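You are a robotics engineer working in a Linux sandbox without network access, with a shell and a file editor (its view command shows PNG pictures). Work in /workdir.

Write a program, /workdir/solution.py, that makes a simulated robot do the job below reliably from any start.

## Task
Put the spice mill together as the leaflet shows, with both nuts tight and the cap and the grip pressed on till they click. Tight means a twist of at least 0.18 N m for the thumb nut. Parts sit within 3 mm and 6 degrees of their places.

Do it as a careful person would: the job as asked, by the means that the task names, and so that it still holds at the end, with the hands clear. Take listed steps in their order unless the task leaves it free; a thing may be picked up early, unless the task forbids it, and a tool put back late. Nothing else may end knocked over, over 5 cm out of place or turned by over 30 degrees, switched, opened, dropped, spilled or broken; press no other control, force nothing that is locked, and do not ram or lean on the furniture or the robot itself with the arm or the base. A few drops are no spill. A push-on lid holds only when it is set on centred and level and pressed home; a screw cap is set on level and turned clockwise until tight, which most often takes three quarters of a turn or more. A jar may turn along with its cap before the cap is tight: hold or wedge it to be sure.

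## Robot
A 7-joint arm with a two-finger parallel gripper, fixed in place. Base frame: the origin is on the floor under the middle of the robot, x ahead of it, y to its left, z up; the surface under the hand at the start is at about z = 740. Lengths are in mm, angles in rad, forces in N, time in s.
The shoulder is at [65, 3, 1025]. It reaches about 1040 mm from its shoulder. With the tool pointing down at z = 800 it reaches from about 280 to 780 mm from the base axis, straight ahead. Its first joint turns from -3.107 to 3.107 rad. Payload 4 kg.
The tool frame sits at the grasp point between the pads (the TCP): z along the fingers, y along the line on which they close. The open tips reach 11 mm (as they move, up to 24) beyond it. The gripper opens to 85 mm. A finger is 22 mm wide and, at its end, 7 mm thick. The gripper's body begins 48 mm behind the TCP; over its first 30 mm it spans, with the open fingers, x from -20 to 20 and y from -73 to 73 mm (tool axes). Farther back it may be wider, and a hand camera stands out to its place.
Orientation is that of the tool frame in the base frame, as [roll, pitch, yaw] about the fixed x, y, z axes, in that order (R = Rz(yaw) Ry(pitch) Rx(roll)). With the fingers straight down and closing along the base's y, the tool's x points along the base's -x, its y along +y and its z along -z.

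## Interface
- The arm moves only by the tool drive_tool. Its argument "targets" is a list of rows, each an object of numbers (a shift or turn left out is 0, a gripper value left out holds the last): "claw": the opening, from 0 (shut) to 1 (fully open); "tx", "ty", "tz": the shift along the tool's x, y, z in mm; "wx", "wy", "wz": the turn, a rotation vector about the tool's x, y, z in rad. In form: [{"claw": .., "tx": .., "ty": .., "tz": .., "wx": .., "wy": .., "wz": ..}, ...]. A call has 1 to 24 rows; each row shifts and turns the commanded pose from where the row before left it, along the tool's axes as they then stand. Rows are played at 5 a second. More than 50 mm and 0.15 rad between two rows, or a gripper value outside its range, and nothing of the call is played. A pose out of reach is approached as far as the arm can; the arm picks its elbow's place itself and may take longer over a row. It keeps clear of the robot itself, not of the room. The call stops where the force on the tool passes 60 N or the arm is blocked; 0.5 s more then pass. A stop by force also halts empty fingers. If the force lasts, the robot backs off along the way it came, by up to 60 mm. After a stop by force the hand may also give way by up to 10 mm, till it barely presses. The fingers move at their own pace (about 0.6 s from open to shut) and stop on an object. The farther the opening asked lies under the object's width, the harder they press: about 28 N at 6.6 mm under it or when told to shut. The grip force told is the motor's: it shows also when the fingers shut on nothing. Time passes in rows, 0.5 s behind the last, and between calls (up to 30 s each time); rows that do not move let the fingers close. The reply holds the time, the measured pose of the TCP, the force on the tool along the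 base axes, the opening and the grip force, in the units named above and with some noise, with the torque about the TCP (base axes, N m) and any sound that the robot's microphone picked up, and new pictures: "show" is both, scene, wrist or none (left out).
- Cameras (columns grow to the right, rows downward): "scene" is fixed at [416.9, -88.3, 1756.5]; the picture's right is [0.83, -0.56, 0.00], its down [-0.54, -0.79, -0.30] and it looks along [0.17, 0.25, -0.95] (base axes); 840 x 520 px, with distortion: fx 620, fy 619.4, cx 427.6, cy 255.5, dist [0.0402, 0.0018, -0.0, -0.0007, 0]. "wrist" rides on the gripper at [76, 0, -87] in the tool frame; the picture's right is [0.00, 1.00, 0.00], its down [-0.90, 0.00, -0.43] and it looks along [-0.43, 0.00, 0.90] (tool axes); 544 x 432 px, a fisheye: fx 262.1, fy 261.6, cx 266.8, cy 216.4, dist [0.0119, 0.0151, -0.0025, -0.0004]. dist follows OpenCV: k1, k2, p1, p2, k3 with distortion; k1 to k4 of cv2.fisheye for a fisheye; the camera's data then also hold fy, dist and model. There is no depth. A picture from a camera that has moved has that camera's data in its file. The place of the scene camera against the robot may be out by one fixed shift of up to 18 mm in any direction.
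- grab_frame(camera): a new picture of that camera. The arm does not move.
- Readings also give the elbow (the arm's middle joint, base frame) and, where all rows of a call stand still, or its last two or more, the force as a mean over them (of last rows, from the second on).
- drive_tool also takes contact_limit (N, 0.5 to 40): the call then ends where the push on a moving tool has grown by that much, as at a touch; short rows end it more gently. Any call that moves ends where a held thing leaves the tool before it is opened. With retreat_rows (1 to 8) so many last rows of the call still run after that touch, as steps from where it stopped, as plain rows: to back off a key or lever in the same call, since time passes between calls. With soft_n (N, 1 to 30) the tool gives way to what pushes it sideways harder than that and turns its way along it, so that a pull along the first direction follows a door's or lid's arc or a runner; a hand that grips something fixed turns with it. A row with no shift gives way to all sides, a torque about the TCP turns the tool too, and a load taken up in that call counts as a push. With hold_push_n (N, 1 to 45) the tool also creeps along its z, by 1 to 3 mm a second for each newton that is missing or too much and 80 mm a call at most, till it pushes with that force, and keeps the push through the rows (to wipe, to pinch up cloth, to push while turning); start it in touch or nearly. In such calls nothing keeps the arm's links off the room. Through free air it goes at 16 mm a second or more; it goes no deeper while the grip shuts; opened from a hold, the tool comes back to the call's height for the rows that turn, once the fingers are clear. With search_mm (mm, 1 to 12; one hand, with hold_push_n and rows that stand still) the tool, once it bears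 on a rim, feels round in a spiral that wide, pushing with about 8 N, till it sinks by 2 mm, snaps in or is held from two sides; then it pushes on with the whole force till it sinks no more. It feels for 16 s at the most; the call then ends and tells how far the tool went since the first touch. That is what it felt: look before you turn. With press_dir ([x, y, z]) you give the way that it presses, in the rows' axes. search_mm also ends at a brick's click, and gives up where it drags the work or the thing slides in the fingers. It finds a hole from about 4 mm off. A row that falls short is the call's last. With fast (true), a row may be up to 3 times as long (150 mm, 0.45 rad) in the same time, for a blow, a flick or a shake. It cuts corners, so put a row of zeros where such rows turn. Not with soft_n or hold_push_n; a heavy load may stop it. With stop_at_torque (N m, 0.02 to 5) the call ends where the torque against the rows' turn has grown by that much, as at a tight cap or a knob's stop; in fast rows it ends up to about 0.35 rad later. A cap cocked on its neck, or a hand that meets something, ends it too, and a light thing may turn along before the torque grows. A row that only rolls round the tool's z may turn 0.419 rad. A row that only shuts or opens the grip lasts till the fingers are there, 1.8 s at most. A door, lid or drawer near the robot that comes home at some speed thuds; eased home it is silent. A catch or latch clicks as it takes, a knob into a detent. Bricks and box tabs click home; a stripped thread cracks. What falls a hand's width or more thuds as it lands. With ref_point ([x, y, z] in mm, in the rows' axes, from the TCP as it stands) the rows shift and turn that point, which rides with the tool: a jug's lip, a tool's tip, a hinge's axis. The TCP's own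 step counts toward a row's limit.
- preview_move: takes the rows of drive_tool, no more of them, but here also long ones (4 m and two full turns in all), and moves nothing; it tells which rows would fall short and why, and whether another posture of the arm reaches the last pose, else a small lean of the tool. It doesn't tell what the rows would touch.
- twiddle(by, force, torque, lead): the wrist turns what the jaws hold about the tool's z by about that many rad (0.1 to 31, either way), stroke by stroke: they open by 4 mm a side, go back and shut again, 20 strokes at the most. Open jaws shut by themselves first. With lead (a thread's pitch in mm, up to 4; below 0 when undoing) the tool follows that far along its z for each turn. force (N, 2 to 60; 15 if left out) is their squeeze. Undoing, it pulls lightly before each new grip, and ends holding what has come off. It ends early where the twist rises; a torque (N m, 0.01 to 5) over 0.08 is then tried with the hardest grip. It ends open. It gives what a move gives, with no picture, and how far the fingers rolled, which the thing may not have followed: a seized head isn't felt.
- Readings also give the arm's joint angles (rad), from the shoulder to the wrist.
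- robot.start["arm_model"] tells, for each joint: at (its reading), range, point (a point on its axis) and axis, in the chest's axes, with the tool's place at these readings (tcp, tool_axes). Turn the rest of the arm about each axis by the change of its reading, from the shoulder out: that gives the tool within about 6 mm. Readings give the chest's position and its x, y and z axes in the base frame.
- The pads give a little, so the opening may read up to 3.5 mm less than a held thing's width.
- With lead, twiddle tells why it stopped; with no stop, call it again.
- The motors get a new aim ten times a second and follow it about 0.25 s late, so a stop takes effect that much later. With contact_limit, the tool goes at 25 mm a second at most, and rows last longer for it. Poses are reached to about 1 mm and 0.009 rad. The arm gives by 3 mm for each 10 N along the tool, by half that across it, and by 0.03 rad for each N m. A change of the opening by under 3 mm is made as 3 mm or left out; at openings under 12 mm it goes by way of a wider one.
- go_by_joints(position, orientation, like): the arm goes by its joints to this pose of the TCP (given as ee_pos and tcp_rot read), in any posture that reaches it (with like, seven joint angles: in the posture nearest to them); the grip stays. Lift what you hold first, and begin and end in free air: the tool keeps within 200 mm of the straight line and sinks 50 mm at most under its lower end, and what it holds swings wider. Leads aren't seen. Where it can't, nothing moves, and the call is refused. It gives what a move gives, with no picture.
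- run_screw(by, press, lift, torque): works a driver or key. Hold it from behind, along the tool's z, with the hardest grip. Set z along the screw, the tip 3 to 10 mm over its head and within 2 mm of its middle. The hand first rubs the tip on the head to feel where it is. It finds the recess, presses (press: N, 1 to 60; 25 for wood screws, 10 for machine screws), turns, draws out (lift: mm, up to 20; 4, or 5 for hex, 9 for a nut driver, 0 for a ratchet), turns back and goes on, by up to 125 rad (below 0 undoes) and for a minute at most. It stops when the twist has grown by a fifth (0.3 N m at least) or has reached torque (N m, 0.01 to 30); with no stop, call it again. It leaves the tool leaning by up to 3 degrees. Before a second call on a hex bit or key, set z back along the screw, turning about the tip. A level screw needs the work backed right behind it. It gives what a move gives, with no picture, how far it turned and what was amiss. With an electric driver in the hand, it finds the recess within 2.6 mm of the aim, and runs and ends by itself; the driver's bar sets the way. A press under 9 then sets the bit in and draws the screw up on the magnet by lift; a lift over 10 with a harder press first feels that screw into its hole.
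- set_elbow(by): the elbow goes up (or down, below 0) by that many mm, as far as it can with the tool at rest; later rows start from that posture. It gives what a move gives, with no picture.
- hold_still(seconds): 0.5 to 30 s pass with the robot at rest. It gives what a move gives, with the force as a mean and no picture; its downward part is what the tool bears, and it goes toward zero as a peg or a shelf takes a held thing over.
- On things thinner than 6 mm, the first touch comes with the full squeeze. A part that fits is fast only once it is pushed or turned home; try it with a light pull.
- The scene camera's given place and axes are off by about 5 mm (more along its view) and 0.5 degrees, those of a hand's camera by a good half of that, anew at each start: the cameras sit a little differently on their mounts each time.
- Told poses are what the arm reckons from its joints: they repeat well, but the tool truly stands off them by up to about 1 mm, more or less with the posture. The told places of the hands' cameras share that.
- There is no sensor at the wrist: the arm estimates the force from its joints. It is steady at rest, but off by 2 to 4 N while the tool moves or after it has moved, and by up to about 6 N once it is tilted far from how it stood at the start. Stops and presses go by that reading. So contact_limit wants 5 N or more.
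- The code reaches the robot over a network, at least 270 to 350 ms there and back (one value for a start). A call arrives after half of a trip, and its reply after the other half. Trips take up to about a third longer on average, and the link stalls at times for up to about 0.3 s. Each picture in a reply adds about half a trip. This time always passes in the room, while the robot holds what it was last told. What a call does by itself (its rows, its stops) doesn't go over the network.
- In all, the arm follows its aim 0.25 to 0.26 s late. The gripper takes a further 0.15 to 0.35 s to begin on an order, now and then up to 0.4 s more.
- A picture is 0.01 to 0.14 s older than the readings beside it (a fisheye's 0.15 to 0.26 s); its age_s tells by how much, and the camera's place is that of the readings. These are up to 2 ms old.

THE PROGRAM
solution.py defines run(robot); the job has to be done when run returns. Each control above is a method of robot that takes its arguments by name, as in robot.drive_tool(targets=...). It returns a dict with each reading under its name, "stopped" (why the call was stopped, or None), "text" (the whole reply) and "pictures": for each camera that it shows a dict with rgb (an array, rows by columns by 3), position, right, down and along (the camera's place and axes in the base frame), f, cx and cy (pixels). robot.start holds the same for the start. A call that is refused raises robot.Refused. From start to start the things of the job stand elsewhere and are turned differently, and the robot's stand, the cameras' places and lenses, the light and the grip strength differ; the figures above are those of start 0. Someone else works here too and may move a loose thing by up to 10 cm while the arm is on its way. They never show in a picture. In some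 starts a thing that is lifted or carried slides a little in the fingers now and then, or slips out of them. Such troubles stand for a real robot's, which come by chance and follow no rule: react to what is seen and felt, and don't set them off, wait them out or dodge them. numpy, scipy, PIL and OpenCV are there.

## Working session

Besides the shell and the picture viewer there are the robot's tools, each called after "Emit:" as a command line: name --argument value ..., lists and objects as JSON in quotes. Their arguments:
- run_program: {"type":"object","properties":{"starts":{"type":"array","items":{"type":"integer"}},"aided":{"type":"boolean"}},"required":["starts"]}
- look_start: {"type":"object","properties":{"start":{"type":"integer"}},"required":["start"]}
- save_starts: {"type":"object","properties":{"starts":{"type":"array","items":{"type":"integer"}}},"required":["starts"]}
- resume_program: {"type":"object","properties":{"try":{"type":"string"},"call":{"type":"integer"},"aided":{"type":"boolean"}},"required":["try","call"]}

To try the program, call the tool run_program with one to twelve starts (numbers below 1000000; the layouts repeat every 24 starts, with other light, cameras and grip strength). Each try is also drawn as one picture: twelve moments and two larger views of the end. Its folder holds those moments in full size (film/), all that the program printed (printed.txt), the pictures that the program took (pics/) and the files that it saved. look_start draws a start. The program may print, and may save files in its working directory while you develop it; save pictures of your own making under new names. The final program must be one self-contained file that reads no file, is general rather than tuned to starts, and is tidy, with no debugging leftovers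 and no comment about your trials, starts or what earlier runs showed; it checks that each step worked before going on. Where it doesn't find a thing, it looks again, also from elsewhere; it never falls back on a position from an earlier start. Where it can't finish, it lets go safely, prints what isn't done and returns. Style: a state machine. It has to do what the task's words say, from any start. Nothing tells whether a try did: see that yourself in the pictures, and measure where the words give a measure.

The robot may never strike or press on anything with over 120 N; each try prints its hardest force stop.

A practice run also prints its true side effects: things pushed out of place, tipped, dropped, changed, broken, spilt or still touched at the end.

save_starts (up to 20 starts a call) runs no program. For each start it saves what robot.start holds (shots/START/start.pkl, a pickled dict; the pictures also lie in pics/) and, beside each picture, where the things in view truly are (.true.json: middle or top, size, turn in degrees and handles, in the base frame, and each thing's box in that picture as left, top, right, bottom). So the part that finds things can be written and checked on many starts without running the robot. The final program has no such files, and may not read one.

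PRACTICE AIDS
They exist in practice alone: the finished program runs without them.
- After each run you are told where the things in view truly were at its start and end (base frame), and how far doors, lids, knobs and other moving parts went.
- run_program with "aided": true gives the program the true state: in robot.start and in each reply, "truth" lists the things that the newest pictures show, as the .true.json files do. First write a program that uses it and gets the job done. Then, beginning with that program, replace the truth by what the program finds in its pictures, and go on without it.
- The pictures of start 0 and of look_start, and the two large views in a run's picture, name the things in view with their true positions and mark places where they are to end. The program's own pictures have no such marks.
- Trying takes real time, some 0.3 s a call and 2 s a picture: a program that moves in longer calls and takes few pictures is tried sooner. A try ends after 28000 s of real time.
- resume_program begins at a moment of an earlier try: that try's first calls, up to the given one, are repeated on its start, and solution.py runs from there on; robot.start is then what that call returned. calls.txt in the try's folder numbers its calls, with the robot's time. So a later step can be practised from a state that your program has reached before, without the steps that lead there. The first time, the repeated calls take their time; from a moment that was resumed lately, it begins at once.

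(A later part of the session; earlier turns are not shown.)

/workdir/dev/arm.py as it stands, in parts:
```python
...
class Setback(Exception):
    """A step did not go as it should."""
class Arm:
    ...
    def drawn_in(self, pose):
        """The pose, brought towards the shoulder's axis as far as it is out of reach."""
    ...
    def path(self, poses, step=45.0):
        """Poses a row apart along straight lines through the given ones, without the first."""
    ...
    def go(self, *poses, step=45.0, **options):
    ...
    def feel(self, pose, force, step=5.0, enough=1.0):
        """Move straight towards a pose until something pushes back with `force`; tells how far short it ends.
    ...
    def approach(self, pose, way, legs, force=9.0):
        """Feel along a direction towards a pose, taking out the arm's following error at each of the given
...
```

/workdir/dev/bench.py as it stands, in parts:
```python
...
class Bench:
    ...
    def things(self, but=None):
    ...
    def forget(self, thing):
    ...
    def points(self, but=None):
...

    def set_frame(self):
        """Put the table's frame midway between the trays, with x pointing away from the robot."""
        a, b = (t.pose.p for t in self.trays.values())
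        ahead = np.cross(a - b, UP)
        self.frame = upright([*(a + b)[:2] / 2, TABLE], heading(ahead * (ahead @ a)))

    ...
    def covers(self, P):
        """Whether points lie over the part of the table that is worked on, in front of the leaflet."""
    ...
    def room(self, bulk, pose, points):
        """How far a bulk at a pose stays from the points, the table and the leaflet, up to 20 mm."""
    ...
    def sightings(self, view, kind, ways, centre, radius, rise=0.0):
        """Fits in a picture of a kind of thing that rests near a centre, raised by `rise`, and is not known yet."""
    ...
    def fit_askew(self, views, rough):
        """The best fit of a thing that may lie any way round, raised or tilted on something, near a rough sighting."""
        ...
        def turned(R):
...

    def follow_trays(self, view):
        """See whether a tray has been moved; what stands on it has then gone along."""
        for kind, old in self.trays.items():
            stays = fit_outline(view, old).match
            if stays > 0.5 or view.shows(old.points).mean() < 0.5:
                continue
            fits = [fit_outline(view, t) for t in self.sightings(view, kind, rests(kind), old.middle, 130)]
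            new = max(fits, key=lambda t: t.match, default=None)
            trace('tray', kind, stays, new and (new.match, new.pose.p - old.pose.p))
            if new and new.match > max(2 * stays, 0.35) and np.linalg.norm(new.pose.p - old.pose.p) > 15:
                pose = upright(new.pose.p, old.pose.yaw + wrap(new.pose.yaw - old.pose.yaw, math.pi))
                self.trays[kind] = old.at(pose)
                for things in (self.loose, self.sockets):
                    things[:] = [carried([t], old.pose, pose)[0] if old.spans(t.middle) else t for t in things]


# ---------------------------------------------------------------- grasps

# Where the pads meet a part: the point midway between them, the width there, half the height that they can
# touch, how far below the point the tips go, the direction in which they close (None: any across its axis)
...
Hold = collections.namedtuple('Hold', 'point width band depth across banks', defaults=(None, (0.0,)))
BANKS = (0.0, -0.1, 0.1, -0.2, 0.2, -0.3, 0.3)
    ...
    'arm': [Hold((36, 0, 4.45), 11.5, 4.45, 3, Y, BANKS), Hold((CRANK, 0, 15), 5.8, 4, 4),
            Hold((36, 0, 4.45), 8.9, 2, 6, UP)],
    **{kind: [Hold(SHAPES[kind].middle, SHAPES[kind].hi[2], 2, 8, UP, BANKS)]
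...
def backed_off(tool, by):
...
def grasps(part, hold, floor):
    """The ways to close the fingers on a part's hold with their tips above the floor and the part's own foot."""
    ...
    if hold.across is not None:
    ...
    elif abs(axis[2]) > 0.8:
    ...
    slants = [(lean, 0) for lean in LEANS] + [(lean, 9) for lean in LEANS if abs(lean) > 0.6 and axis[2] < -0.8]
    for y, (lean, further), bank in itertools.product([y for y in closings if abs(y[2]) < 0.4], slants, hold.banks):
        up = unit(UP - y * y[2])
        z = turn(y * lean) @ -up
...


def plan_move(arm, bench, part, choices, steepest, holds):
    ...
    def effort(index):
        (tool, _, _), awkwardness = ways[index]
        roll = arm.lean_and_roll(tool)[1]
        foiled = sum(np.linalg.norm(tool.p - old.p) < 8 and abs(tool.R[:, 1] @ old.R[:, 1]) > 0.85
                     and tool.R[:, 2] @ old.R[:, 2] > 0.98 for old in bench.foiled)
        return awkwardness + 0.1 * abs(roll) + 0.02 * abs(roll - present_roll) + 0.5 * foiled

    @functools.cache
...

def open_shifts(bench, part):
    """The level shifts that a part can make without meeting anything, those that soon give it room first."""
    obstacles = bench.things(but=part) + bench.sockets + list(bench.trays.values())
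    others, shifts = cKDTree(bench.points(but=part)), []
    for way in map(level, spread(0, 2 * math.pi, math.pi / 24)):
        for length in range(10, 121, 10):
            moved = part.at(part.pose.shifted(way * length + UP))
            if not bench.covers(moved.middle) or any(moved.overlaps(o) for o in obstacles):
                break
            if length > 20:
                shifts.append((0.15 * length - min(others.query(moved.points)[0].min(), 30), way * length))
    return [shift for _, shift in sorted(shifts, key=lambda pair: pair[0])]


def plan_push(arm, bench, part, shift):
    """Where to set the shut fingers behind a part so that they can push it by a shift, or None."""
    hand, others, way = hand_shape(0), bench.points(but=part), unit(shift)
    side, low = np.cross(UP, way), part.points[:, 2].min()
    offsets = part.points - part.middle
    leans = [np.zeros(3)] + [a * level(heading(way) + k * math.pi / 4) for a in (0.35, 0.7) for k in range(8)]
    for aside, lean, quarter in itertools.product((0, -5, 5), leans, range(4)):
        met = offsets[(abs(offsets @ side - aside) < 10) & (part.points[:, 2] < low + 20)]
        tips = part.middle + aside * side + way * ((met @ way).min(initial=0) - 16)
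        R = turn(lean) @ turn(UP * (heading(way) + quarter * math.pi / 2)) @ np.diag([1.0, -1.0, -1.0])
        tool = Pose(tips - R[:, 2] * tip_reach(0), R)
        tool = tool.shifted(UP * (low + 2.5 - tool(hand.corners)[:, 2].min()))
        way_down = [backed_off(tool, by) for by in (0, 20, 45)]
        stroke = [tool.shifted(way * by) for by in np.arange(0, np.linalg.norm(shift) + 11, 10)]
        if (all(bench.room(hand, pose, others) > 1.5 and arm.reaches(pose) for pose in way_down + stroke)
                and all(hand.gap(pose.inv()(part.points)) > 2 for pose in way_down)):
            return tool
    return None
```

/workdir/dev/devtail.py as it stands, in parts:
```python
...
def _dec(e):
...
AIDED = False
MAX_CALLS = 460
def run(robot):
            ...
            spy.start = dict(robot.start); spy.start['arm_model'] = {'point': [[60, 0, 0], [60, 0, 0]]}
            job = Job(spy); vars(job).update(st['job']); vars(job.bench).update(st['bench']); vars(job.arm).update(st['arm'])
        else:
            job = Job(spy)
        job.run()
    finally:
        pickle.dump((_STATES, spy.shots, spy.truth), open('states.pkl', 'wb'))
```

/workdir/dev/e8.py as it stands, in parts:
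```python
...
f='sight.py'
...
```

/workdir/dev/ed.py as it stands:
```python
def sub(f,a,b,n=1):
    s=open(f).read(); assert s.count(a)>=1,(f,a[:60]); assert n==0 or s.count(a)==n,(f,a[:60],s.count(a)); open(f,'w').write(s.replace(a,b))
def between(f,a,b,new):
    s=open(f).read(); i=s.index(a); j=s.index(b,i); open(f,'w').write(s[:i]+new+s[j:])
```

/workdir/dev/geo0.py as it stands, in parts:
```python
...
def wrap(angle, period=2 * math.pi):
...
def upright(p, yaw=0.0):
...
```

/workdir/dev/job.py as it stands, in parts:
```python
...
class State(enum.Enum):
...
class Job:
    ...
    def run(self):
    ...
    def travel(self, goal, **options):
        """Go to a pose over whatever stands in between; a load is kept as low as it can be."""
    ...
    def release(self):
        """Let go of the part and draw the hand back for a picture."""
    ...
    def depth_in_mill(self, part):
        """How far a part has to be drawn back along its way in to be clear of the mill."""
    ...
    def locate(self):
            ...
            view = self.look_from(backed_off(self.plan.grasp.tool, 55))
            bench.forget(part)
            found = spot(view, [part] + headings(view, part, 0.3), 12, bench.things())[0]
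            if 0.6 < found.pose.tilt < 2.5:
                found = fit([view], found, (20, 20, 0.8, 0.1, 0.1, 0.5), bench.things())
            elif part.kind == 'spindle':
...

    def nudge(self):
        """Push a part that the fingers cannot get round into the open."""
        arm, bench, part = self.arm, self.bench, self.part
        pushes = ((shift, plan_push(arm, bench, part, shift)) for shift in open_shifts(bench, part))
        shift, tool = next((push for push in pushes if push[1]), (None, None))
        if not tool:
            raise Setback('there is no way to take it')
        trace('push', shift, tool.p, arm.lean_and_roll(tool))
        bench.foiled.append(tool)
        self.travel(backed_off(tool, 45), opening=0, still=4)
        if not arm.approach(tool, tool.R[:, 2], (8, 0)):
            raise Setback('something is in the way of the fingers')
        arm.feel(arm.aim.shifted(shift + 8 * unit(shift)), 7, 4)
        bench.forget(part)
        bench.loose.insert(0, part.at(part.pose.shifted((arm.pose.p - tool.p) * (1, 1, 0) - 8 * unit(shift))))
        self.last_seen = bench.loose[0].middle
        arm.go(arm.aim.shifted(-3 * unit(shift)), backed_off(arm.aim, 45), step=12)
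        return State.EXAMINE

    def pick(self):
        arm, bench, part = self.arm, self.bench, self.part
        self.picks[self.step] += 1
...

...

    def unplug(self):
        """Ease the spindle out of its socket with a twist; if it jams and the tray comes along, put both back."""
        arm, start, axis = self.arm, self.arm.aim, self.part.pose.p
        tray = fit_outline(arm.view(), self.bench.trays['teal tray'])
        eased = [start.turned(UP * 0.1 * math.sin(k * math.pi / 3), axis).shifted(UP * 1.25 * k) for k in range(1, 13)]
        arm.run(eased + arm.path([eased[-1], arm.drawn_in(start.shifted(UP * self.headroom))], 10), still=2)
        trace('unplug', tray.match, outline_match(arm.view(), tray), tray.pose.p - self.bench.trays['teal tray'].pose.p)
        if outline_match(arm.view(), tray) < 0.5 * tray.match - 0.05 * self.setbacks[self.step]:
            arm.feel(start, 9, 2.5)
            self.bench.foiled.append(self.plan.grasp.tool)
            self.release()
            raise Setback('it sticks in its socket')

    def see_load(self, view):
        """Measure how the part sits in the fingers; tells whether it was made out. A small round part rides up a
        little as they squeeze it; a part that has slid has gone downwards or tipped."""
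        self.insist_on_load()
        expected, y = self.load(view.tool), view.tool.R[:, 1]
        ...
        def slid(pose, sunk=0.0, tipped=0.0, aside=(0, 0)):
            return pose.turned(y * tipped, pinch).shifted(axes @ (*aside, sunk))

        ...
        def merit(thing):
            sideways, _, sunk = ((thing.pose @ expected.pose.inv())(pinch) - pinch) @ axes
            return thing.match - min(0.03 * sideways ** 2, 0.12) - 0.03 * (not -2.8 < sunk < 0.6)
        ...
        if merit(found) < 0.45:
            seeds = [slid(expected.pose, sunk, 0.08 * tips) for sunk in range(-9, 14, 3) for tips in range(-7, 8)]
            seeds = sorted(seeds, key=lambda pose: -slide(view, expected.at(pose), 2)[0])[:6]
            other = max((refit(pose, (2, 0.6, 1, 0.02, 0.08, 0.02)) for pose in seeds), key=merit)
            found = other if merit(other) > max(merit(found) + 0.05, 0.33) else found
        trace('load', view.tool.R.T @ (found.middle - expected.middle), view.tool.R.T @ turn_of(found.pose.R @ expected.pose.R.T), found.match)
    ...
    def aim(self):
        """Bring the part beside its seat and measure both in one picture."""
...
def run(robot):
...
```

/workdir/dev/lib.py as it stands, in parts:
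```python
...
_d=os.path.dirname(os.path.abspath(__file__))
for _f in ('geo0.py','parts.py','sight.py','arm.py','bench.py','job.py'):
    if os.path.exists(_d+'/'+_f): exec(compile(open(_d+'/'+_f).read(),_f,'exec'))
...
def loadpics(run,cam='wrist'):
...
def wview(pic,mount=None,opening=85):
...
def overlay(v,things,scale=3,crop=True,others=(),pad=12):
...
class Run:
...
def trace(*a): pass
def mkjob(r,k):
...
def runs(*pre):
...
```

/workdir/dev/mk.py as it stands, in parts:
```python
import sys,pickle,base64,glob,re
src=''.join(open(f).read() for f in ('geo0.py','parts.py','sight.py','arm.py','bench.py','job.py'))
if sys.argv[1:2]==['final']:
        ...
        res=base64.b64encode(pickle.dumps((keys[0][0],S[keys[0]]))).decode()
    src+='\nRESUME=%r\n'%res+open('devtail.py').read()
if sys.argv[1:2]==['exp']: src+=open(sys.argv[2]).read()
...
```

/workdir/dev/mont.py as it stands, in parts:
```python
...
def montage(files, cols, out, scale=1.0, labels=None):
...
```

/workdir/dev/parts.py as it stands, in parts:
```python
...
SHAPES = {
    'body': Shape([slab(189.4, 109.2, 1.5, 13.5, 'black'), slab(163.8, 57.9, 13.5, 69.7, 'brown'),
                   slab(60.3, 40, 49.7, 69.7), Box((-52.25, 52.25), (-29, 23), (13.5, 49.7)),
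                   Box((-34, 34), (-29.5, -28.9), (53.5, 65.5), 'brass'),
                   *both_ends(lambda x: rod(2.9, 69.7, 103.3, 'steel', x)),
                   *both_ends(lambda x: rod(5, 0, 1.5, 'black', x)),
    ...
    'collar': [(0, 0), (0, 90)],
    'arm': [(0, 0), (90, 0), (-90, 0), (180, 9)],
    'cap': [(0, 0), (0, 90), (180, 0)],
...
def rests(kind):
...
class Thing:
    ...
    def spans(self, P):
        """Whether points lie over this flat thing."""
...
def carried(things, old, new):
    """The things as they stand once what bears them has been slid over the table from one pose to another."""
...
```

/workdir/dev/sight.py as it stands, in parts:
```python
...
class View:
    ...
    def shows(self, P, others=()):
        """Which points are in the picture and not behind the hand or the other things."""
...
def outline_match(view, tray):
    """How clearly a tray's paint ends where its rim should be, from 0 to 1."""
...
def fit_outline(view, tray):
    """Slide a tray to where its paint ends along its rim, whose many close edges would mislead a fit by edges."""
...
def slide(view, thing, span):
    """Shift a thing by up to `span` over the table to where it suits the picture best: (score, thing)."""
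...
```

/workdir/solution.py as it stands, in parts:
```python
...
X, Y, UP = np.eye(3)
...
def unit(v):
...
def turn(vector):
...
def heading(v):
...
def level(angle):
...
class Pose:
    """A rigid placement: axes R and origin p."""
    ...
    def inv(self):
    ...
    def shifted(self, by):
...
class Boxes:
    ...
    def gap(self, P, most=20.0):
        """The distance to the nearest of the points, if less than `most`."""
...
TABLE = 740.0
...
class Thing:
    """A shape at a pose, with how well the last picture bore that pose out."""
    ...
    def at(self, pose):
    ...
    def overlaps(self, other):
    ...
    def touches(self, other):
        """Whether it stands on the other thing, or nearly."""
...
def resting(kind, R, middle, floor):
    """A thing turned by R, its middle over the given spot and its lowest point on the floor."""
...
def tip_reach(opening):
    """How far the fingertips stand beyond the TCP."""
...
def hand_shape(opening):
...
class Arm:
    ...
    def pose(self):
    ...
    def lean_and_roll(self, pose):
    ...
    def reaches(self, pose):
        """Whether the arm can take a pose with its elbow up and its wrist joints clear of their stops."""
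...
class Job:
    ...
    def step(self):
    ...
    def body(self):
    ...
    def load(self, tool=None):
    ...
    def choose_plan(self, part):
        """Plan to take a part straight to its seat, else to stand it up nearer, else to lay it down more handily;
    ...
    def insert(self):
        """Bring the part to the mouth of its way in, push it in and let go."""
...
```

```bash
cd /workdir/dev; python mk.py final >/dev/null; cp ../runs/035_start282/solution.py ../solution.py; python - <<'E'
from ed import *
s=open('bench.py').read()
s=s[:s.index('def open_shifts(')]+'''def open_shifts(bench, part):
    """For each way in which a part can slide, the shift that takes it into the open; the best first."""
    obstacles = bench.things(but=part) + bench.sockets + list(bench.trays.values())
    others, shifts = cKDTree(bench.points(but=part)), []

    def is_free(shift):
        moved = part.at(part.pose.shifted(shift + UP))
        return bench.covers(moved.middle) and not any(moved.overlaps(o) for o in obstacles)

    def cost(shift):
        return 0.1 * np.linalg.norm(shift) - min(others.query(part.points + shift)[0].min(), 30)

    for angle in bench.mill[0].pose.yaw + np.arange(48) * math.pi / 24 if bench.mill else ():
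        free = list(itertools.takewhile(is_free, np.outer(np.arange(10, 141, 10), level(angle))))
        shifts += sorted(free[2:], key=cost)[:1]
    return sorted(shifts, key=cost)


def plan_push(arm, bench, part):
    """How the shut fingers can push a part into the open: their pose 8 mm behind it and their stroke, or None."""
    hand, others = hand_shape(0), bench.points(but=part)
    low = part.points[:, 2].min()
    foot = part.points[part.points[:, 2] < low + 20] - part.middle
    for shift in open_shifts(bench, part):
        way, side = unit(shift), unit(np.cross(UP, shift))
        stroke = shift + 8 * way
        leans = [np.zeros(3)] + [a * level(heading(way) + k * math.pi / 4) for a in (0.35, 0.7) for k in range(8)]
        for aside, lean, quarter in itertools.product((0, -5, 5), leans, range(4)):
            rear = (foot[abs(foot @ side - aside) < 10] @ way).min(initial=0)
            R = turn(lean) @ turn(UP * (heading(way) + quarter * math.pi / 2)) @ np.diag([1.0, -1.0, -1.0])
            tool = backed_off(Pose(part.middle + aside * side + way * (rear - 17), R), tip_reach(0))
            tool = tool.shifted(UP * (low + 2.5 - tool(hand.corners)[:, 2].min()))
            way_down = [backed_off(tool, by) for by in (0, 20, 45)]
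            poses = way_down + [tool.shifted(stroke * share) for share in (0.25, 0.5, 0.75, 1)]
            if (all(arm.reaches(pose) and bench.room(hand, pose, others) > 1.5 for pose in poses)
                    and all(hand.gap(pose.inv()(part.points)) > 2 for pose in way_down)):
                return tool, stroke
    return None
'''
open('bench.py','w').write(s)
E
cat > t65.py <<'E'
from lib import *
import sys
r=Run('033_start268')
for k,p,R in pickle.load(open('synth%s.pkl'%sys.argv[1],'rb')):
    j=mkjob(r,k); b=j.bench; b.forget(j.part); t=Thing(j.step.kind,Pose(p,R)); b.loose.insert(0,t); t0=time.time()
    res=plan_push(j.arm,b,t)
    t2=time.time()
    msg='NONE'
    if res:
        tool,s=res; s=s-8*unit(s)
        b.forget(t); m=t.at(t.pose.shifted(s)); m=resting(m.kind,m.pose.R,m.middle,TABLE) if not m.touches(b.mill[0]) else m; b.loose.insert(0,m)
        msg='shift %s lean %.2f then %s'%(np.round(s@j.body.R)[:2],np.linalg.norm(j.arm.lean_and_roll(tool)[0]),j.choose_plan(m))
    print(t.kind,np.round(j.body.inv()(t.middle)),round(math.degrees(t.pose.tilt)),'%.0fs'%(t2-t0),msg,flush=True)
E
(OMP_NUM_THREADS=1 timeout 550 python t65.py 0 > o0.txt 2>&1 &  OMP_NUM_THREADS=1 timeout 550 python t65.py 1 > o1.txt 2>&1; wait); cat o0.txt o1.txt
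```

```text
spindle [ 56. -73.   9.] 95 21s shift [-55. -23.] lean 0.70 then True
spindle [-49.  47.  22.] 95 23s shift [-30.   4.] lean 0.35 then True
spindle [-57.  51.  22.] 95 12s shift [104.  60.] lean 0.70 then True
nut [47. 45. 21.] 180 29s shift [ 79. -10.] lean 0.35 then True
nut [66. 42. 27.] 90 18s shift [-95.  55.] lean 0.35 then True
nut [-40.  42.  27.] 90 32s shift [-89. -12.] lean 0.35 then True
nut [ 53. -65.  13.] 90 32s shift [ 89. -12.] lean 0.35 then True
nut [ 59. -53.  21.] 180 22s shift [-63. -49.] lean 0.70 then True
nut [73. 44. 27.] 90 16s shift [-71.  55.] lean 0.35 then True
cover [-53.  50.  43.] 90 25s shift [87. 50.] lean 0.70 then True
cover [ 19. -86.   5.] 0 28s shift [-52. -30.] lean 0.35 then True
collar [-38. -69.   5.] 0 34s shift [-77. -21.] lean 0.70 then True
collar [ 63. -45.  26.] 90 27s shift [ 74. -31.] lean 0.70 then True
collar [ -7. -52.  19.] 0 44s shift [135. -36.] lean 0.70 then True
collar [ 20. -50.  19.] 0 44s shift [-135.  -36.] lean 0.70 then True
collar [-62. -42.  26.] 90 33s shift [-69.  -9.] lean 0.70 then True
collar [108. -20.  12.] 90 1s shift [ 16. -58.] lean 0.70 then True
collar [ -8. -74.   5.] 0 35s shift [-55. -23.] lean 0.35 then True
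arm [113.  20.  11.] 90 0s shift [-14. 109.] lean 0.35 then True
arm [-28.  47.  31.] 171 44s shift [-129.   17.] lean 0.35 then True
cap [16. 39. 23.] 180 47s shift [110.  -0.] lean 0.35 then True
cap [-25. -49.  23.] 90 46s shift [135. -36.] lean 0.70 then True
cap [ 53. -66.   9.] 180 35s shift [80. -0.] lean 0.35 then True
cap [-76.  64.   9.] 0 23s shift [106.  28.] lean 0.35 then True
cap [ 30. -67.   9.] 180 37s shift [ 87. -23.] lean 0.35 then True
cap [ 75. -66.   9.] 0 25s shift [60. -0.] lean 0.35 then True
cap [ 15. -41.  22.] 0 43s NONE
grip [-39.  52.  27.] 78 35s shift [120.  50.] lean 0.35 then True
grip [ 58. -45.  31.] 0 40s shift [70. -0.] lean 0.70 then True
grip [ 48. -44.  31.] 0 48s shift [-29.  -8.] lean 0.70 then False
```

```bash
cd /workdir/dev; python - <<'E'
from ed import *
sub('bench.py',"for angle in bench.mill[0].pose.yaw + np.arange(48) * math.pi / 24 if bench.mill else ():","for angle in (bench.mill or [part])[0].pose.yaw + np.arange(48) * math.pi / 24:")
sub('bench.py','''        (tool, _, _), awkwardness = ways[index]
        roll = arm.lean_and_roll(tool)[1]
        foiled = sum(np.linalg.norm(tool.p - old.p) < 8 and abs(tool.R[:, 1] @ old.R[:, 1]) > 0.85
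                     and tool.R[:, 2] @ old.R[:, 2] > 0.98 for old in bench.foiled)
        return awkwardness + 0.1 * abs(roll) + 0.02 * abs(roll - present_roll) + 0.5 * foiled
''','''        grasp, awkwardness = ways[index]
        roll = arm.lean_and_roll(grasp.tool)[1]
        return awkwardness + 0.1 * abs(roll) + 0.02 * abs(roll - present_roll) + 0.5 * bench.times_foiled(grasp.tool)
''')
sub('bench.py','''    def set_frame(self):''','''    def times_foiled(self, tool):
        return sum(np.linalg.norm(tool.p - old.p) < 8 and abs(tool.R[:, 1] @ old.R[:, 1]) > 0.85
                   and tool.R[:, 2] @ old.R[:, 2] > 0.98 for old in self.foiled)

    def set_frame(self):''')
sub('bench.py','''                    and all(hand.gap(pose.inv()(part.points)) > 2 for pose in way_down)):''','''                    and all(hand.gap(pose.inv()(part.points)) > 2 for pose in way_down)
                    and not bench.times_foiled(tool)):''')
between('bench.py','    def follow_trays(','\n\n# ---------------------------------------------------------------- grasps','''    def follow_trays(self, view):
        """See whether a tray has been moved; what stands on it has then gone along."""
        for kind, old in self.trays.items():
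            if view.shows(old.points).mean() < 0.5:
                continue
            new = fit_outline(view, old)
            if new.match < 0.5:
                fits = [fit_outline(view, t) for t in self.sightings(view, kind, rests(kind), old.middle, 130)]
                new = max((t for t in fits if t.match > 2 * new.match), key=lambda t: t.match, default=new)
            trace('tray', kind, outline_match(view, old), new.match, new.pose.p - old.pose.p)
            if new.match > max(1.5 * outline_match(view, old), 0.35) and np.linalg.norm(new.pose.p - old.pose.p) > 10:
                pose = upright(new.pose.p, old.pose.yaw + wrap(new.pose.yaw - old.pose.yaw, math.pi))
                self.trays[kind] = old.at(pose)
                for things in (self.loose, self.sockets):
                    things[:] = [carried([t], old.pose, pose)[0] if old.spans(t.middle) else t for t in things]
''')
between('job.py','    def nudge(','    def pick(','''    def nudge(self):
        """Push a part that the fingers cannot get round into the open, and look for it there."""
        arm, bench, part = self.arm, self.bench, self.part
        push = None if self.depth_in_mill(part) else plan_push(arm, bench, part)
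        if not push:
            bench.forget(part)
            raise Setback('there is no way to take it')
        tool, stroke = push
        trace('push', stroke, tool.p, arm.lean_and_roll(tool))
        bench.foiled.append(tool)
        self.travel(backed_off(tool, 45), opening=0, still=4)
        if not arm.approach(tool, tool.R[:, 2], (8, 0)):
            raise Setback('something is in the way of the fingers')
        bench.forget(part)
        self.last_seen = part.middle + stroke / 2
        arm.feel(arm.aim.shifted(stroke), 7, 4)
        trace('pushed', arm.pose.p - tool.p, arm.reading['ft_force'])
        arm.go(arm.drawn_in(backed_off(arm.aim, 45)), step=12)
        return State.SURVEY

''')
sub('job.py','''        bench.forget(part)
        others = bench.things()
        found = bench.fit_askew(views, part)''','''        bench.forget(part)
        bench.follow_trays(views[0])
        others = bench.things()
        found = bench.fit_askew(views, part)''')
sub('job.py','''            return pose.turned(y * tipped, pinch).shifted(axes @ (*aside, sunk))''','''            return pose.shifted(axes @ (*aside, sunk)).turned(y * tipped, pinch)''')
sub('job.py','''((thing.pose @ expected.pose.inv())(pinch) - pinch) @ axes''','''(pinch - (expected.pose @ thing.pose.inv())(pinch)) @ axes''')
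sub('job.py','''            seeds = [slid(expected.pose, sunk, 0.08 * tips) for sunk in range(-9, 14, 3) for tips in range(-7, 8)]
''','''            slides = np.arange(-9, ((pinch - expected.points) @ down).max(initial=14), 3)
            seeds = [slid(expected.pose, sunk, 0.08 * tips) for sunk in slides for tips in range(-7, 8)]
''')
between('job.py','    def unplug(','    def see_load(','''    def unplug(self):
        """Ease the spindle out of its socket with a twist; if it stays behind or the tray comes along, go back."""
        arm, start, axis = self.arm, self.arm.aim, self.part.pose.p
        tray = fit_outline(arm.view(), self.bench.trays['teal tray'])
        eased = [start.turned(UP * 0.1 * math.sin(k * math.pi / 3), axis).shifted(UP * 1.25 * k) for k in range(1, 13)]
        arm.run(eased + arm.path([eased[-1], arm.drawn_in(start.shifted(UP * self.headroom))], 10), still=2)
        view = arm.view()
        self.see_load(view)
        rise = self.load().pose.p[2] - axis[2]
        trace('unplug', rise, tray.match, outline_match(view, tray), tray.pose.p - self.bench.trays['teal tray'].pose.p)
        if rise < self.headroom / 2 or outline_match(view, tray) < 0.5 * tray.match - 0.05 * self.setbacks[self.step]:
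            arm.feel(start.shifted(UP * max(self.headroom - rise, 0)), 9, 2.5)
            self.bench.foiled.append(self.plan.grasp.tool)
            self.release()
            raise Setback('it has not come out of its socket')

''')
E
cat > t66.py <<'E'
from lib import *
import lib
lib.trace=lambda *a: print('   ',*[np.round(x,2) if not isinstance(x,str) and x is not None else x for x in a])
P=loadpics('035_start283')
mount,held,sp=[Pose(*a) for a in pickle.load(open('s283.pkl','rb'))]
r=Run('031_start259'); k=[k for k in r.states if k[1]=='AIM'][3]; j=mkjob(r,k); print(j.step.name)
j.arm.reading={'opening':9.9}
for n in (93,95,96,103,110,117):
    j.held=held; t0=time.time(); j.see_load(wview(P[n],mount,10)); print(n,'%.1fs'%(time.time()-t0))
E
python t66.py
cat > t67.py <<'E'
# regression of see_load, and the new measurement right after unplugging
from lib import *
from lib import _dec
import sys,lib
L=[]; lib.trace=lambda *a: L.append(a)
for name in runs(*sys.argv[1:]):
    r=Run(name); ks=list(r.states); out=[]
    for a,b in zip(ks,ks[1:]):
        ns=[n for n in r.files if a[0]<n<=b[0]]
        if a[1]=='AIM' and b[1]=='INSERT' and ns:
            j=mkjob(r,a); j.arm.reading={'opening':r.shots[ns[0]][2]}; j.see_load(r.view(ns[0])); old=_dec(r.states[b])['job']['held']
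            d=np.abs(j.held(SHAPES[j.step.kind].edge_points)-old(SHAPES[j.step.kind].edge_points)).max()
            if d>0.4: out.append('%s@%d:%.1f(%.2f)'%(j.step.kind,ns[0],d,L[-1][3]))
        if a[1]=='LIFT' and len(ns)==2:
            j=mkjob(r,a); j.arm.reading={'opening':r.shots[ns[1]][2]}; j.see_load(r.view(ns[1])); out.append('unplug %s %s %.2f'%(L[-1][1].round(1),L[-1][2].round(2),L[-1][3]))
    print(name,*out,flush=True)
E
(OMP_NUM_THREADS=1 timeout 550 python t67.py 033 > o0.txt 2>&1 &  OMP_NUM_THREADS=1 timeout 550 python t67.py 032 > o1.txt 2>&1; wait); cat o0.txt o1.txt
```

```text
spindle
    load [ 0.98  0.33 -0.  ] [ 0.    0.01 -0.  ] 0.67
93 0.2s
    load [-1.44 -0.76 -0.53] [-0.01 -0.16 -0.  ] 0.32
95 0.6s
    load [19.58  1.15 32.3 ] [-0.02  0.49  0.  ] 0.55
96 0.4s
    load [-1.08 -1.48 -0.58] [ 0.01 -0.2   0.  ] 0.4
103 0.5s
    load [-18.49   0.29  37.36] [ 0.   -0.32 -0.  ] 0.45
110 0.5s
    load [14.86  0.89 31.39] [-0.02  0.47  0.  ] 0.56
117 0.5s
033_start265 unplug [-0.1 -0.9 -0. ] [-0.  0. -0.] 0.50
033_start266 unplug [-0.1  0.8  0. ] [0. 0. 0.] 0.53
033_start268 unplug [ 0.6 -1.2  0. ] [-0. -0.  0.] 0.60
033_start269 unplug [ 0.3  0.5 -0. ] [0.   0.01 0.  ] 0.50
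033_start270 unplug [0.3 0.3 5. ] [-0.  0.  0.] 0.47
033_start271 unplug [ 0.1 -1.4  0. ] [-0.01  0.   -0.  ] 0.56
033_start272 unplug [ 0.2 -0.9  0. ] [-0.  0.  0.] 0.49
033_start273 unplug [-0.2  0.9 -0. ] [ 0.  0. -0.] 0.54
032_start260
032_start261
032_start262
032_start263
032_start264
032_start265
032_start266
032_start267
```

```bash
cd /workdir/dev; python - <<'E'
from ed import *
sub('job.py','''            seeds = sorted(seeds, key=lambda pose: -slide(view, expected.at(pose), 2)[0])[:6]
''','''            seeds = sorted(seeds, key=lambda pose: -slide(view, expected.at(pose), 2)[0])[:6]
            seeds += [slid(expected.pose, sunk) for sunk in slides if sunk > 7.5]
''')
E
python t66.py; cat > t68.py <<'E'
# the tray check of EXAMINE: false alarms on recorded runs, and start 283
from lib import *
import sys,lib
L=[]; lib.trace=lambda *a: L.append(a)
for name in runs(*sys.argv[1:]):
    r=Run(name); ks=list(r.states); out=[]
    for a,b in zip(ks,ks[1:]):
        ns=[n for n in r.files if a[0]<n<=b[0]]
        if a[1] in('EXAMINE','SURVEY') and ns and a[0]>12:
            j=mkjob(r,a); old=dict(j.bench.trays); L.clear(); j.bench.follow_trays(r.view(ns[0]))
            out+=['%s%.2f>%.2f/%.0f%s'%(l[1][0],l[2],l[3],np.linalg.norm(l[4]),'!!' if j.bench.trays[l[1]] is not old[l[1]] else '') for l in L]
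    if out: print(name[4:],*out,flush=True)
E
(OMP_NUM_THREADS=1 timeout 550 python t68.py 033 031 > o0.txt 2>&1 &  OMP_NUM_THREADS=1 timeout 550 python t68.py 032 030 > o1.txt 2>&1; wait); cat o0.txt o1.txt | cut -c1-330
```

```text
spindle
    load [ 0.98  0.33 -0.  ] [ 0.    0.01 -0.  ] 0.67
93 0.3s
    load [-0.01  0.03 32.96] [ 0.01 -0.   -0.  ] 0.67
95 0.9s
    load [19.58  1.15 32.3 ] [-0.02  0.49  0.  ] 0.55
96 0.7s
    load [-1.08 -1.48 -0.58] [ 0.01 -0.2   0.  ] 0.4
103 0.8s
    load [-18.49   0.29  37.36] [ 0.   -0.32 -0.  ] 0.45
110 0.8s
    load [14.86  0.89 31.39] [-0.02  0.47  0.  ] 0.56
117 0.8s
start265 b0.92>0.98/1
start266 t0.98>0.98/0 t0.78>0.96/1 b0.17>0.51/3 b0.67>0.67/0
start268 t0.97>0.98/0 t0.44>0.84/2 b0.95>0.98/1 b0.97>0.99/1
start270 t0.97>0.98/1 t0.91>0.99/1 b0.92>0.92/0 b0.46>0.75/3
start271 t0.63>0.91/2 b0.64>0.82/2
start272 t0.91>0.91/0 t0.87>0.88/1 b0.30>0.88/4
start252 b0.51>0.92/3
start253 b0.86>0.94/1 b0.32>0.95/4 t0.47>0.85/3 b0.84>0.88/1
start255 b0.96>0.96/0 b0.79>0.91/1
start256 t0.49>0.82/4 b0.42>0.75/4
start258 t0.92>0.98/1 t0.87>0.89/1 b0.28>0.94/4
start260 b0.48>0.92/4
start261 b0.95>0.95/0 b0.81>0.94/1
start262 b0.95>0.99/1
start263 b0.89>0.99/2
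start264 b0.35>0.91/6
start265 b0.43>0.97/3 t0.02>0.70/89!! b0.44>0.93/3 t0.02>0.60/91!! t-0.00>0.60/89!! t0.02>0.57/90!! t0.02>0.74/106!!
start266 t-0.00>0.99/86!! t0.00>0.99/86!! t-0.00>0.99/86!! t0.00>0.99/86!! t-0.00>0.99/86!!
start267 t0.95>0.99/1 t0.91>0.92/1
start244 b0.97>0.99/1 b0.98>0.99/1
start248 b0.97>0.98/0 b0.93>0.97/1 b0.34>0.91/5
start250 b0.85>1.00/1
start251 t0.02>0.54/9
```

```bash
cd /workdir/dev; python - <<'E'
from ed import *
sub('devtail.py',"vars(job.arm).update(st['arm'])\n","vars(job.arm).update(st['arm'])\n            if job.bench.frame is None and len(job.bench.trays) == 2: job.bench.set_frame()\n            if job.part is not None: job.part = next((t for t in job.bench.loose if t.kind == job.part.kind and np.allclose(t.pose.p, job.part.pose.p)), job.part)\n            job.setbacks.clear()\n")
E
python mk.py 025_start5 278 PICK; sed -i 's/^MAX_CALLS = 460/MAX_CALLS = 520/' ../solution.py; sed -n 276,279p ../runs/025_start5/calls.txt
```

```text
[(278, 'PICK')]
276 1160.3 s drive_tool
277 1162.2 s drive_tool
278 1167.5 s drive_tool
279 1172.0 s drive_tool
```

Emit:
resume_program --try "025_start5" --call 278 --aided true

```text
start 5: the program crashed; ended at 3946 s after 242 calls; force stops 0; side effects: none; picture: runs/037_start5/film.png
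truly, at the start (base frame, mm): spice mill body middle [612.0, -139.0, 792.0], turned -153.0 degrees; spice catcher middle [661.0, 185.0, 762.0], turned -95.0 degrees; mill deck middle [753.0, 138.0, 756.0], turned -95.0 degrees; grinding ring middle [567.0, 93.0, 755.0], turned -95.0 degrees; grinding spindle middle [651.0, 76.0, 805.0], turned -95.0 degrees; brass hopper middle [744.0, -370.0, 767.0], turned -90.0 degrees; hopper cover middle [654.0, -310.0, 750.0], turned -90.0 degrees; red collar middle [654.0, -390.0, 750.0], turned -90.0 degrees; crank arm middle [562.0, -329.0, 756.0], turned -90.0 degrees; thumb nut middle [579.0, 232.0, 752.0], turned -95.0 degrees; thumb nut middle [574.0, 170.0, 752.0], turned -95.0 degrees; spindle cap middle [654.0, -450.0, 753.0], turned -90.0 degrees; crank grip middle [623.0, -456.0, 758.0], turned 54.0 degrees
truly, at the end (base frame, mm): spice mill body middle [543.0, -110.0, 792.0], turned -102.0 degrees; spice catcher middle [531.0, -107.0, 771.0], turned -103.0 degrees; mill deck middle [544.0, -109.0, 821.0], turned -102.0 degrees; grinding spindle middle [543.0, -110.0, 856.0], turned -100.0 degrees; brass hopper middle [543.0, -110.0, 854.0], turned -102.0 degrees; hopper cover middle [543.0, -110.0, 881.0], turned -59.0 degrees; red collar middle [543.0, -110.0, 891.0], turned -67.0 degrees; crank arm middle [428.0, -55.0, 748.0], turned -161.0 degrees; thumb nut middle [528.0, -176.0, 843.0], turned -154.0 degrees; thumb nut middle [558.0, -43.0, 843.0], turned -156.0 degrees; spindle cap middle [654.0, -450.0, 753.0], turned -90.0 degrees; crank grip middle [623.0, -456.0, 758.0], turned 55.0 degrees; blue mill tray middle [652.0, -370.0, 746.0], turned -90.0 degrees; tea towel middle [442.0, -699.0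, 764.0], its own corners [[556.0, -715.0, 741.0], [463.0, -670.0, 741.0], [324.0, -745.0, 741.0], [390.0, -658.0, 741.0]], 19% lying open; teal t-shirt middle [516.0, -931.0, 770.0], its own corners (two of the hem, then the upper outer ends) [[504.0, -899.0, 749.0], [498.0, -924.0, 741.0], [430.0, -989.0, 741.0], [616.0, -903.0, 742.0]], the middle of its top edge [533.0, -974.0, 742.0], 21% lying open
crank arm: there is no way to take it
crank arm: there is no way to take it
crank arm: there is no way to take it
crank arm: there is no way to take it
crank arm: there is no way to take it
crank arm: there is no way to take it
crank arm: there is no way to take it
crank arm: there is no way to take it
crank arm: there is no way to take it
crank arm: the arm has come to a limit
crank arm: it is not where it seemed to be
crank arm: the arm has come to a limit
Traceback (most recent call last):
  File "solution.py", line 2423, in run
    job.run()
    ~~~~~~~^^
  File "solution.py", line 1491, in run
    self.state = getattr(self, self.state.name.lower())()
                 ~~~~~~~~~~~~~~~~~~~~~~~~~~~~~~~~~~~~~~^^
  File "solution.py", line 1821, in locate
    self.read_square()
    ~~~~~~~~~~~~~~~~^^
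  File "solution.py", line 1996, in read_square
    view = self.look_from(Pose(self.body((0, 0, 235)) - R @ LENS, R))
  File "solution.py", line 1576, in look_from
    self.travel(pose, opening=85 if self.held is None else None, still=2, show='wrist')
    ~~~~~~~~~~~^^^^^^^^^^^^^^^^^^^^^^^^^^^^^^^^^^^^^^^^^^^^^^^^^^^^^^^^^^^^^^^^^^^^^^^^
  File "solution.py", line 1573, in travel
    arm.run([arm.drawn_in(pose) for pose in arm.path(corners, 45 if self.held is None else 25)], **options)
    ~~~~~~~^^^^^^^^^^^^^^^^^^^^^^^^^^^^^^^^^^^^^^^^^^^^^^^^^^^^^^^^^^^^^^^^^^^^^^^^^^^^^^^^^^^^^^^^^^^^^^^^
  File "solution.py", line 967, in run
    stopped = self.follow(path, **options)
  File "solution.py", line 954, in follow
    self.send('drive_tool', targets=rows[first:first + 24], **options, **picture)
    ~~~~~~~~~^^^^^^^^^^^^^^^^^^^^^^^^^^^^^^^^^^^^^^^^^^^^^^^^^^^^^^^^^^^^^^^^^^^^
  File "solution.py", line 941, in send
    self.reading = getattr(self.robot, control)(**arguments)
                   ~~~~~~~~~~~~~~~~~~~~~~~~~~~~^^^^^^^^^^^^^
  File "solution.py", line 2400, in f
    if _N[0] > MAX_CALLS: raise RuntimeError('too many calls')
                          ^^^^^^^^^^^^^^^^^^^^^^^^^^^^^^^^^^^^
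RuntimeError: too many calls
```

```bash
cd /workdir/dev; cp ../runs/035_start282/solution.py ../solution.py; grep -E "== (NUDGE|SURVEY|PICK)|push|examined|SETBACK|search arm|grasp|closed" ../runs/037_start5/trace.txt | sed -E 's/ mb=.*//; s/  +/ /g' | cut -c1-130 | awk 'NR<=22 || NR>62' | head -75
```

```text
[278] == PICK crank arm t=1168 cpu=1
[278] == NUDGE crank arm t=1168 cpu=2
[278] SETBACK there is no way to take it 
[280] == SURVEY crank arm t=1201 cpu=50
[281] search arm ([ 495.91 -172.58 764.36], 0.41, 1.57)
[282] search arm ([ 496.19 -173.26 764.39], 0.33, 1.57)
[283] search arm ([ 613.01 -109.57 764.4 ], 0.40, 1.57)
[284] search arm ([ 483.61 -171.76 764.4 ], 0.57, 1.57)
[288] examined 2 [ 496.02 -171.93 762.29] [12.41 -0.17 -2.11] -98.05 88.05 0.68
[288] == PICK crank arm t=1306 cpu=134
[288] == NUDGE crank arm t=1306 cpu=135
[288] SETBACK there is no way to take it 
[290] == SURVEY crank arm t=1339 cpu=183
[291] search arm ([ 496.95 -168.4 764.39], 0.39, 1.57)
[292] search arm ([ 483.43 -169.73 764.4 ], 0.43, 1.57)
[293] search arm ([ 596.22 -138. 764.49], 0.34, 0.00)
[294] search arm ([ 483.67 -169.56 764.4 ], 0.57, 1.57)
[298] examined 2 [ 496.08 -171.72 762.48] [12.41 -2.16 -1.93] -98.00 88.18 0.66
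[298] == PICK crank arm t=1441 cpu=262
[298] == NUDGE crank arm t=1441 cpu=263
[298] SETBACK there is no way to take it 
[300] == SURVEY crank arm t=1474 cpu=311
[349] search arm ([ 483.83 -164.18 764.39], 0.46, 1.57)
[350] search arm ([ 607.65 -126.71 764.4 ], 0.29, 1.57)
[351] search arm ([ 474.5 -142.99 764.4 ], 0.26, 1.57)
[352] search arm ([586.33 -37.3 832.91], 0.32, 1.57)
[353] search arm ([ 596.47 -486.28 755.5 ], 0.34, 1.57)
[354] search arm ([ 660.26 -499.58 750.89], 0.31, 1.57)
[355] search arm ([547.92 -12.26 764.4 ], 0.22, 1.57)
[356] search arm ([434.75 384.99 750.9 ], 0.00, 1.57)
[360] examined 2 [ 484.09 -164.33 762.25] [ 0.26 -0.15 -2.14] -102.11 91.97 0.62
[360] == PICK crank arm t=2159 cpu=894
[360] == NUDGE crank arm t=2159 cpu=895
[360] SETBACK there is no way to take it 
[362] == SURVEY crank arm t=2193 cpu=936
[363] search arm ([ 496.41 -167.28 764.38], 0.43, 1.57)
[364] search arm ([ 488.56 -152.74 764.5 ], 0.37, 0.00)
[365] search arm ([ 613.08 -110.94 764.39], 0.34, 1.57)
[366] search arm ([ 486.3 -152.65 764.5 ], 0.43, 0.00)
[367] search arm ([ 607.93 -112.18 757.07], 0.41, 2.98)
[368] search arm ([ 474.77 -150.52 764.4 ], 0.28, 1.57)
[369] search arm ([578.38 -62. 845.9 ], 0.34, 1.57)
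[370] search arm ([ 476.65 -632.3 757.06], 0.27, 2.98)
[371] search arm ([ 727.45 -499.88 750.9 ], 0.22, 1.57)
[372] search arm ([549.7 -10.11 764.5 ], 0.24, 0.00)
[373] search arm ([414.83 367.6 757.07], 0.00, 2.98)
[377] examined 2 [ 501.06 -111.54 742.16] [ 14.76 41.11 -22.33] 78.45 68.45 0.92
[377] == PICK crank arm t=2369 cpu=1063
[377] == NUDGE crank arm t=2369 cpu=1063
[377] SETBACK there is no way to take it 
[379] == SURVEY crank arm t=2376 cpu=1063
[380] search arm ([ 497.29 -162.31 764.4 ], 0.47, 1.57)
[381] search arm ([ 490.59 -160.2 764.41], 0.37, 1.57)
[382] search arm ([620.57 -88.46 764.4 ], 0.35, 1.57)
[383] search arm ([ 486.47 -152.64 764.39], 0.49, 1.57)
[384] search arm ([ 489.43 -157.07 764.4 ], 0.31, 1.57)
[385] search arm ([ 614.29 -106.5 750.9 ], 0.39, 1.57)
[386] search arm ([588.12 -40.47 820.91], 0.29, 1.57)
[387] search arm ([ 594.44 -487.11 755.51], 0.32, 1.57)
[388] search arm ([553.23 -10.45 764.5 ], 0.17, 0.00)
[389] search arm ([ 631.82 -500.11 750.9 ], 0.22, 1.57)
[390] search arm ([416.01 370.26 757.07], 0.00, 2.98)
[394] examined 2 [ 496.53 -166.83 762.98] [ 10.06 -14.19 -1.42] -101.99 87.42 0.63
[394] == PICK crank arm t=2573 cpu=1203
[394] == NUDGE crank arm t=2573 cpu=1204
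[394] SETBACK there is no way to take it 
[396] == SURVEY crank arm t=2606 cpu=1255
[397] search arm ([ 496.74 -167.26 764.37], 0.38, 1.57)
[398] search arm ([ 498.6 -163.5 764.39], 0.49, 1.57)
[399] search arm ([620.68 -86.55 750.9 ], 0.39, 1.57)
[400] search arm ([ 482.48 -166.51 764.42], 0.46, 1.57)
[401] search arm ([ 607.51 -128.59 764.4 ], 0.42, 1.57)
[402] search arm ([ 475.21 -151.4 764.4 ], 0.31, 1.57)
[403] search arm ([595.03 -42.11 820.99], 0.30, 0.00)
[404] search arm ([ 606.11 -499.01 750.89], 0.41, 1.57)
```

```bash
cd /workdir/dev; grep -E "push|examined|SETBACK|grasp|closed|\] down" ../runs/037_start5/trace.txt | sed -E 's/ mb=.*//; s/  +/ /g' | cut -c1-130 | tail -22; S=1.0 C=3 RAW=1 python - <<'E'
import os; os.environ['RAW']='1'
from lib import *
r=Run('037_start5'); ns=sorted(r.files); print(ns[:8],ns[-30:])
ims=[overlay(r.view(n),[],1.0,False) for n in [n for n in ns if 284<=n<=288][:3]]
montage(ims,3,'m1.png')
E
```

```text
[360] examined 2 [ 484.09 -164.33 762.25] [ 0.26 -0.15 -2.14] -102.11 91.97 0.62
[360] SETBACK there is no way to take it 
[377] examined 2 [ 501.06 -111.54 742.16] [ 14.76 41.11 -22.33] 78.45 68.45 0.92
[377] SETBACK there is no way to take it 
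[394] examined 2 [ 496.53 -166.83 762.98] [ 10.06 -14.19 -1.42] -101.99 87.42 0.63
[394] SETBACK there is no way to take it 
[409] SETBACK the arm has come to a limit 
[417] examined 2 [ 492.87 -114.01 769.12] [-5.72 49.48 4.72] -106.29 76.28 0.51
[417] SETBACK it is not where it seemed to be 
[434] examined 2 [ 484.02 -164.17 762.42] [ 0.17 -0.29 -1.98] -102.35 92.16 0.63
[434] push [-37.14 79.78 0. ] [ 497.31 -230.63 778.65] ([ 0.66 -0.24 0. ], -2.22)
[440] pushed [-14.01 28.13 0.25] (0.20, 1.90, 0.50)
[457] examined 3 [ 455.13 -153.37 748.25] [-7.45 0.58 -2.75] -94.82 123.87 0.69
[457] push [-20.4 64.87 0. ] [ 455.06 -221.6 765.75] ([ 0.21 -0.67 0. ], -0.75)
[462] pushed [-20.16 65.1 -0.15] (0.30, -0.60, -1.10)
[476] SETBACK the arm has come to a limit 
[484] examined 3 [449.98 -97.17 748.04] [ 3.23 -2.65 -2.82] -117.63 124.59 0.60
[484] push [-16.04 34.45 0. ] [ 463.14 -125.44 768.68] ([-0.32 -0.15 0. ], 2.31)
[488] pushed [-15.34 34.34 0.12] (2.00, -0.60, -0.50)
[504] examined 3 [435.37 -77.58 748.66] [-5.03 4.1 -2.38] -137.65 124.02 0.70
[504] push [-6.57 37.43 0. ] [ 441.91 -114.8 767.1 ] ([0. 0. 0.], 2.04)
[508] pushed [-6.61 37.3 -0.4 ] (2.50, -1.00, -1.50)
[281, 282, 283, 284, 285, 286, 288, 291] [481, 482, 483, 484, 490, 491, 492, 493, 494, 495, 496, 497, 498, 499, 500, 501, 502, 503, 504, 510, 511, 512, 513, 514, 515, 516, 517, 518, 519, 520]
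```

View /workdir/dev/m1.png

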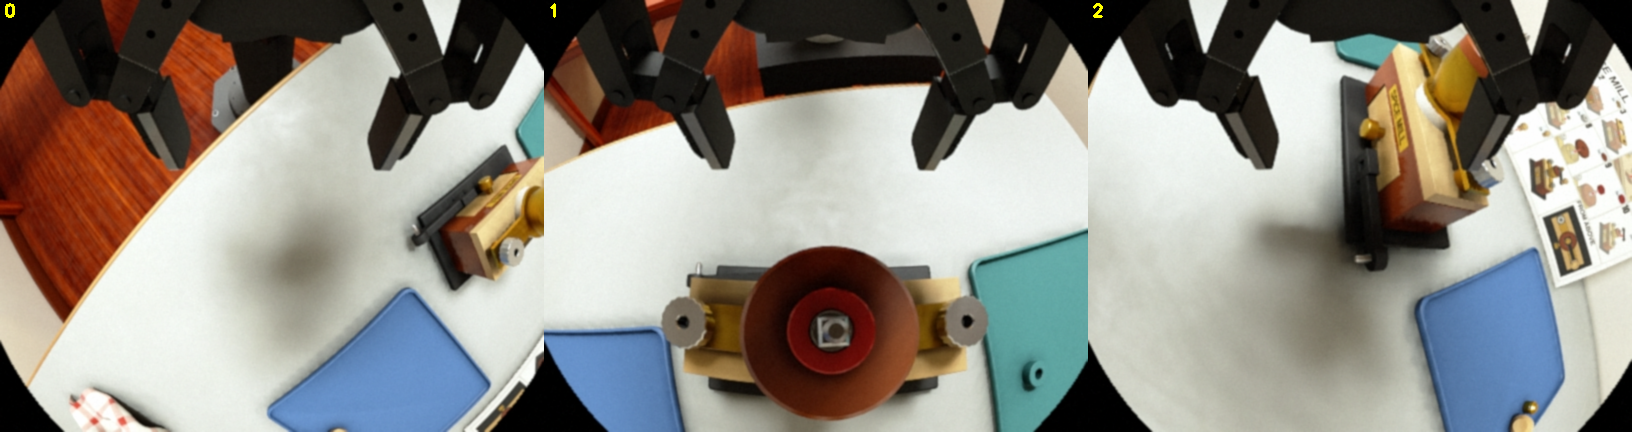

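```bash
cd /workdir/dev; python - <<'E'
from ed import *
sub('bench.py',"Hold((36, 0, 4.45), 8.9, 2, 6, UP)]","Hold((36, 0, 4.45), 8.9, 2, 6, UP, BANKS)]")
sub('bench.py',"""    for y, (lean, further), bank in itertools.product([y for y in closings if abs(y[2]) < 0.4], slants, hold.banks):
""","""    closings = [y for y in closings if abs(y[2]) < 0.4 + 0.7 * max(hold.banks)]
    for y, (lean, further), bank in itertools.product(closings, slants, hold.banks):
""")
sub('bench.py',"""        for aside, lean, quarter in itertools.product((0, -5, 5), leans, range(4)):
""","""        ends = [end for end in ((foot @ side).min() + 8, (foot @ side).max() - 8) if abs(end) > 25]
        for aside, lean, quarter in itertools.product((0, -5, 5, *ends), leans, range(4)):
""")
E
cat > t69.py <<'E'
from lib import *
import sys
r=Run('037_start5')
for n in map(int,sys.argv[1:]):
    j=mkjob(r,(n,'PICK')); p=j.part; t0=time.time(); ok=j.choose_plan(p)
    print(n,'euler',np.degrees(Rotation.from_matrix(p.pose.R).as_euler('xyz')).round(),'mill frame',j.body.inv()(p.middle).round(),ok,'%.0fs'%(time.time()-t0))
    if ok:
        g=j.plan.grasp; print('  ',g.hold[:2],'tool y',g.tool.R[:,1],'lean',j.arm.lean_and_roll(g.tool),'goal',np.degrees(Rotation.from_matrix(j.plan.goal.R).as_euler('xyz')).round(),j.plan.goal.p)
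    else:
        res=plan_push(j.arm,j.bench,p); print('   push',res and (j.body.inv()(res[0](UP*24)).round(),(res[1]@j.body.R).round()),'%.0fs'%(time.time()-t0))
E
(OMP_NUM_THREADS=1 timeout 280 python t69.py 278 457 484 > o0.txt 2>&1 &  OMP_NUM_THREADS=1 timeout 280 python t69.py 504 394 > o1.txt 2>&1; wait); cat o0.txt o1.txt
```

```text
278 euler [ 92.   6. -98.] mill frame [ 71. -46.  22.] False 7s
   push (array([121., -15.,  16.]), array([-26., -63.,  -0.])) 12s
457 euler [124.   0. -95.] mill frame [ 61. -77.   8.] True 2s
   ((36, 0, 4.45), 8.9) tool y [-0.88  0.08 -0.47] lean (array([-0.04, -0.49,  0.  ]), -1.2878254340091786) goal [ 90.   0. -61.] [ 409.45 -228.12  756.9 ]
484 euler [ 125.    1. -118.] mill frame [  7. -95.   8.] True 1s
   ((36, 0, 4.45), 8.9) tool y [ 0.84 -0.45  0.3 ] lean (array([-0.14, -0.27,  0.  ]), 1.318633803153733) goal [ 90.   0. 168.] [ 446.48 -278.01  756.9 ]
504 euler [ 124.    1. -138.] mill frame [  -9. -113.    9.] True 1s
   ((36, 0, 4.45), 8.9) tool y [ 0.64 -0.71  0.29] lean (array([-0.22, -0.2 ,  0.  ]), 0.9302785632526556) goal [ 90.   0. 168.] [ 456.94 -283.28  756.9 ]
394 euler [ -87.    6. -102.] mill frame [ 65. -34.  23.] False 7s
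   push (array([101.,  -6.,  15.]), array([  9., -67.,  -0.])) 12s
```

```bash
cd /workdir/dev; python - <<'E'
from ed import *
sub('parts.py',"'arm': [(0, 0), (90, 0), (-90, 0), (180, 9)],","'arm': [(0, 0), (90, 0), (-90, 0), (124, 0), (-124, 0), (180, 9)],")
sub('devtail.py',"if _N[0] > MAX_CALLS:","if _N[0] > MAX_CALLS or _time.process_time() > MAX_CPU:")
sub('devtail.py',"MAX_CALLS = 460\n","MAX_CALLS = 460\nMAX_CPU = 900\n")
E
python mk.py 025_start5 278 PICK; sed -i 's/^MAX_CALLS = 460/MAX_CALLS = 365/; s/^MAX_CPU = 900/MAX_CPU = 500/' ../solution.py
```

```text
[(278, 'PICK')]
```

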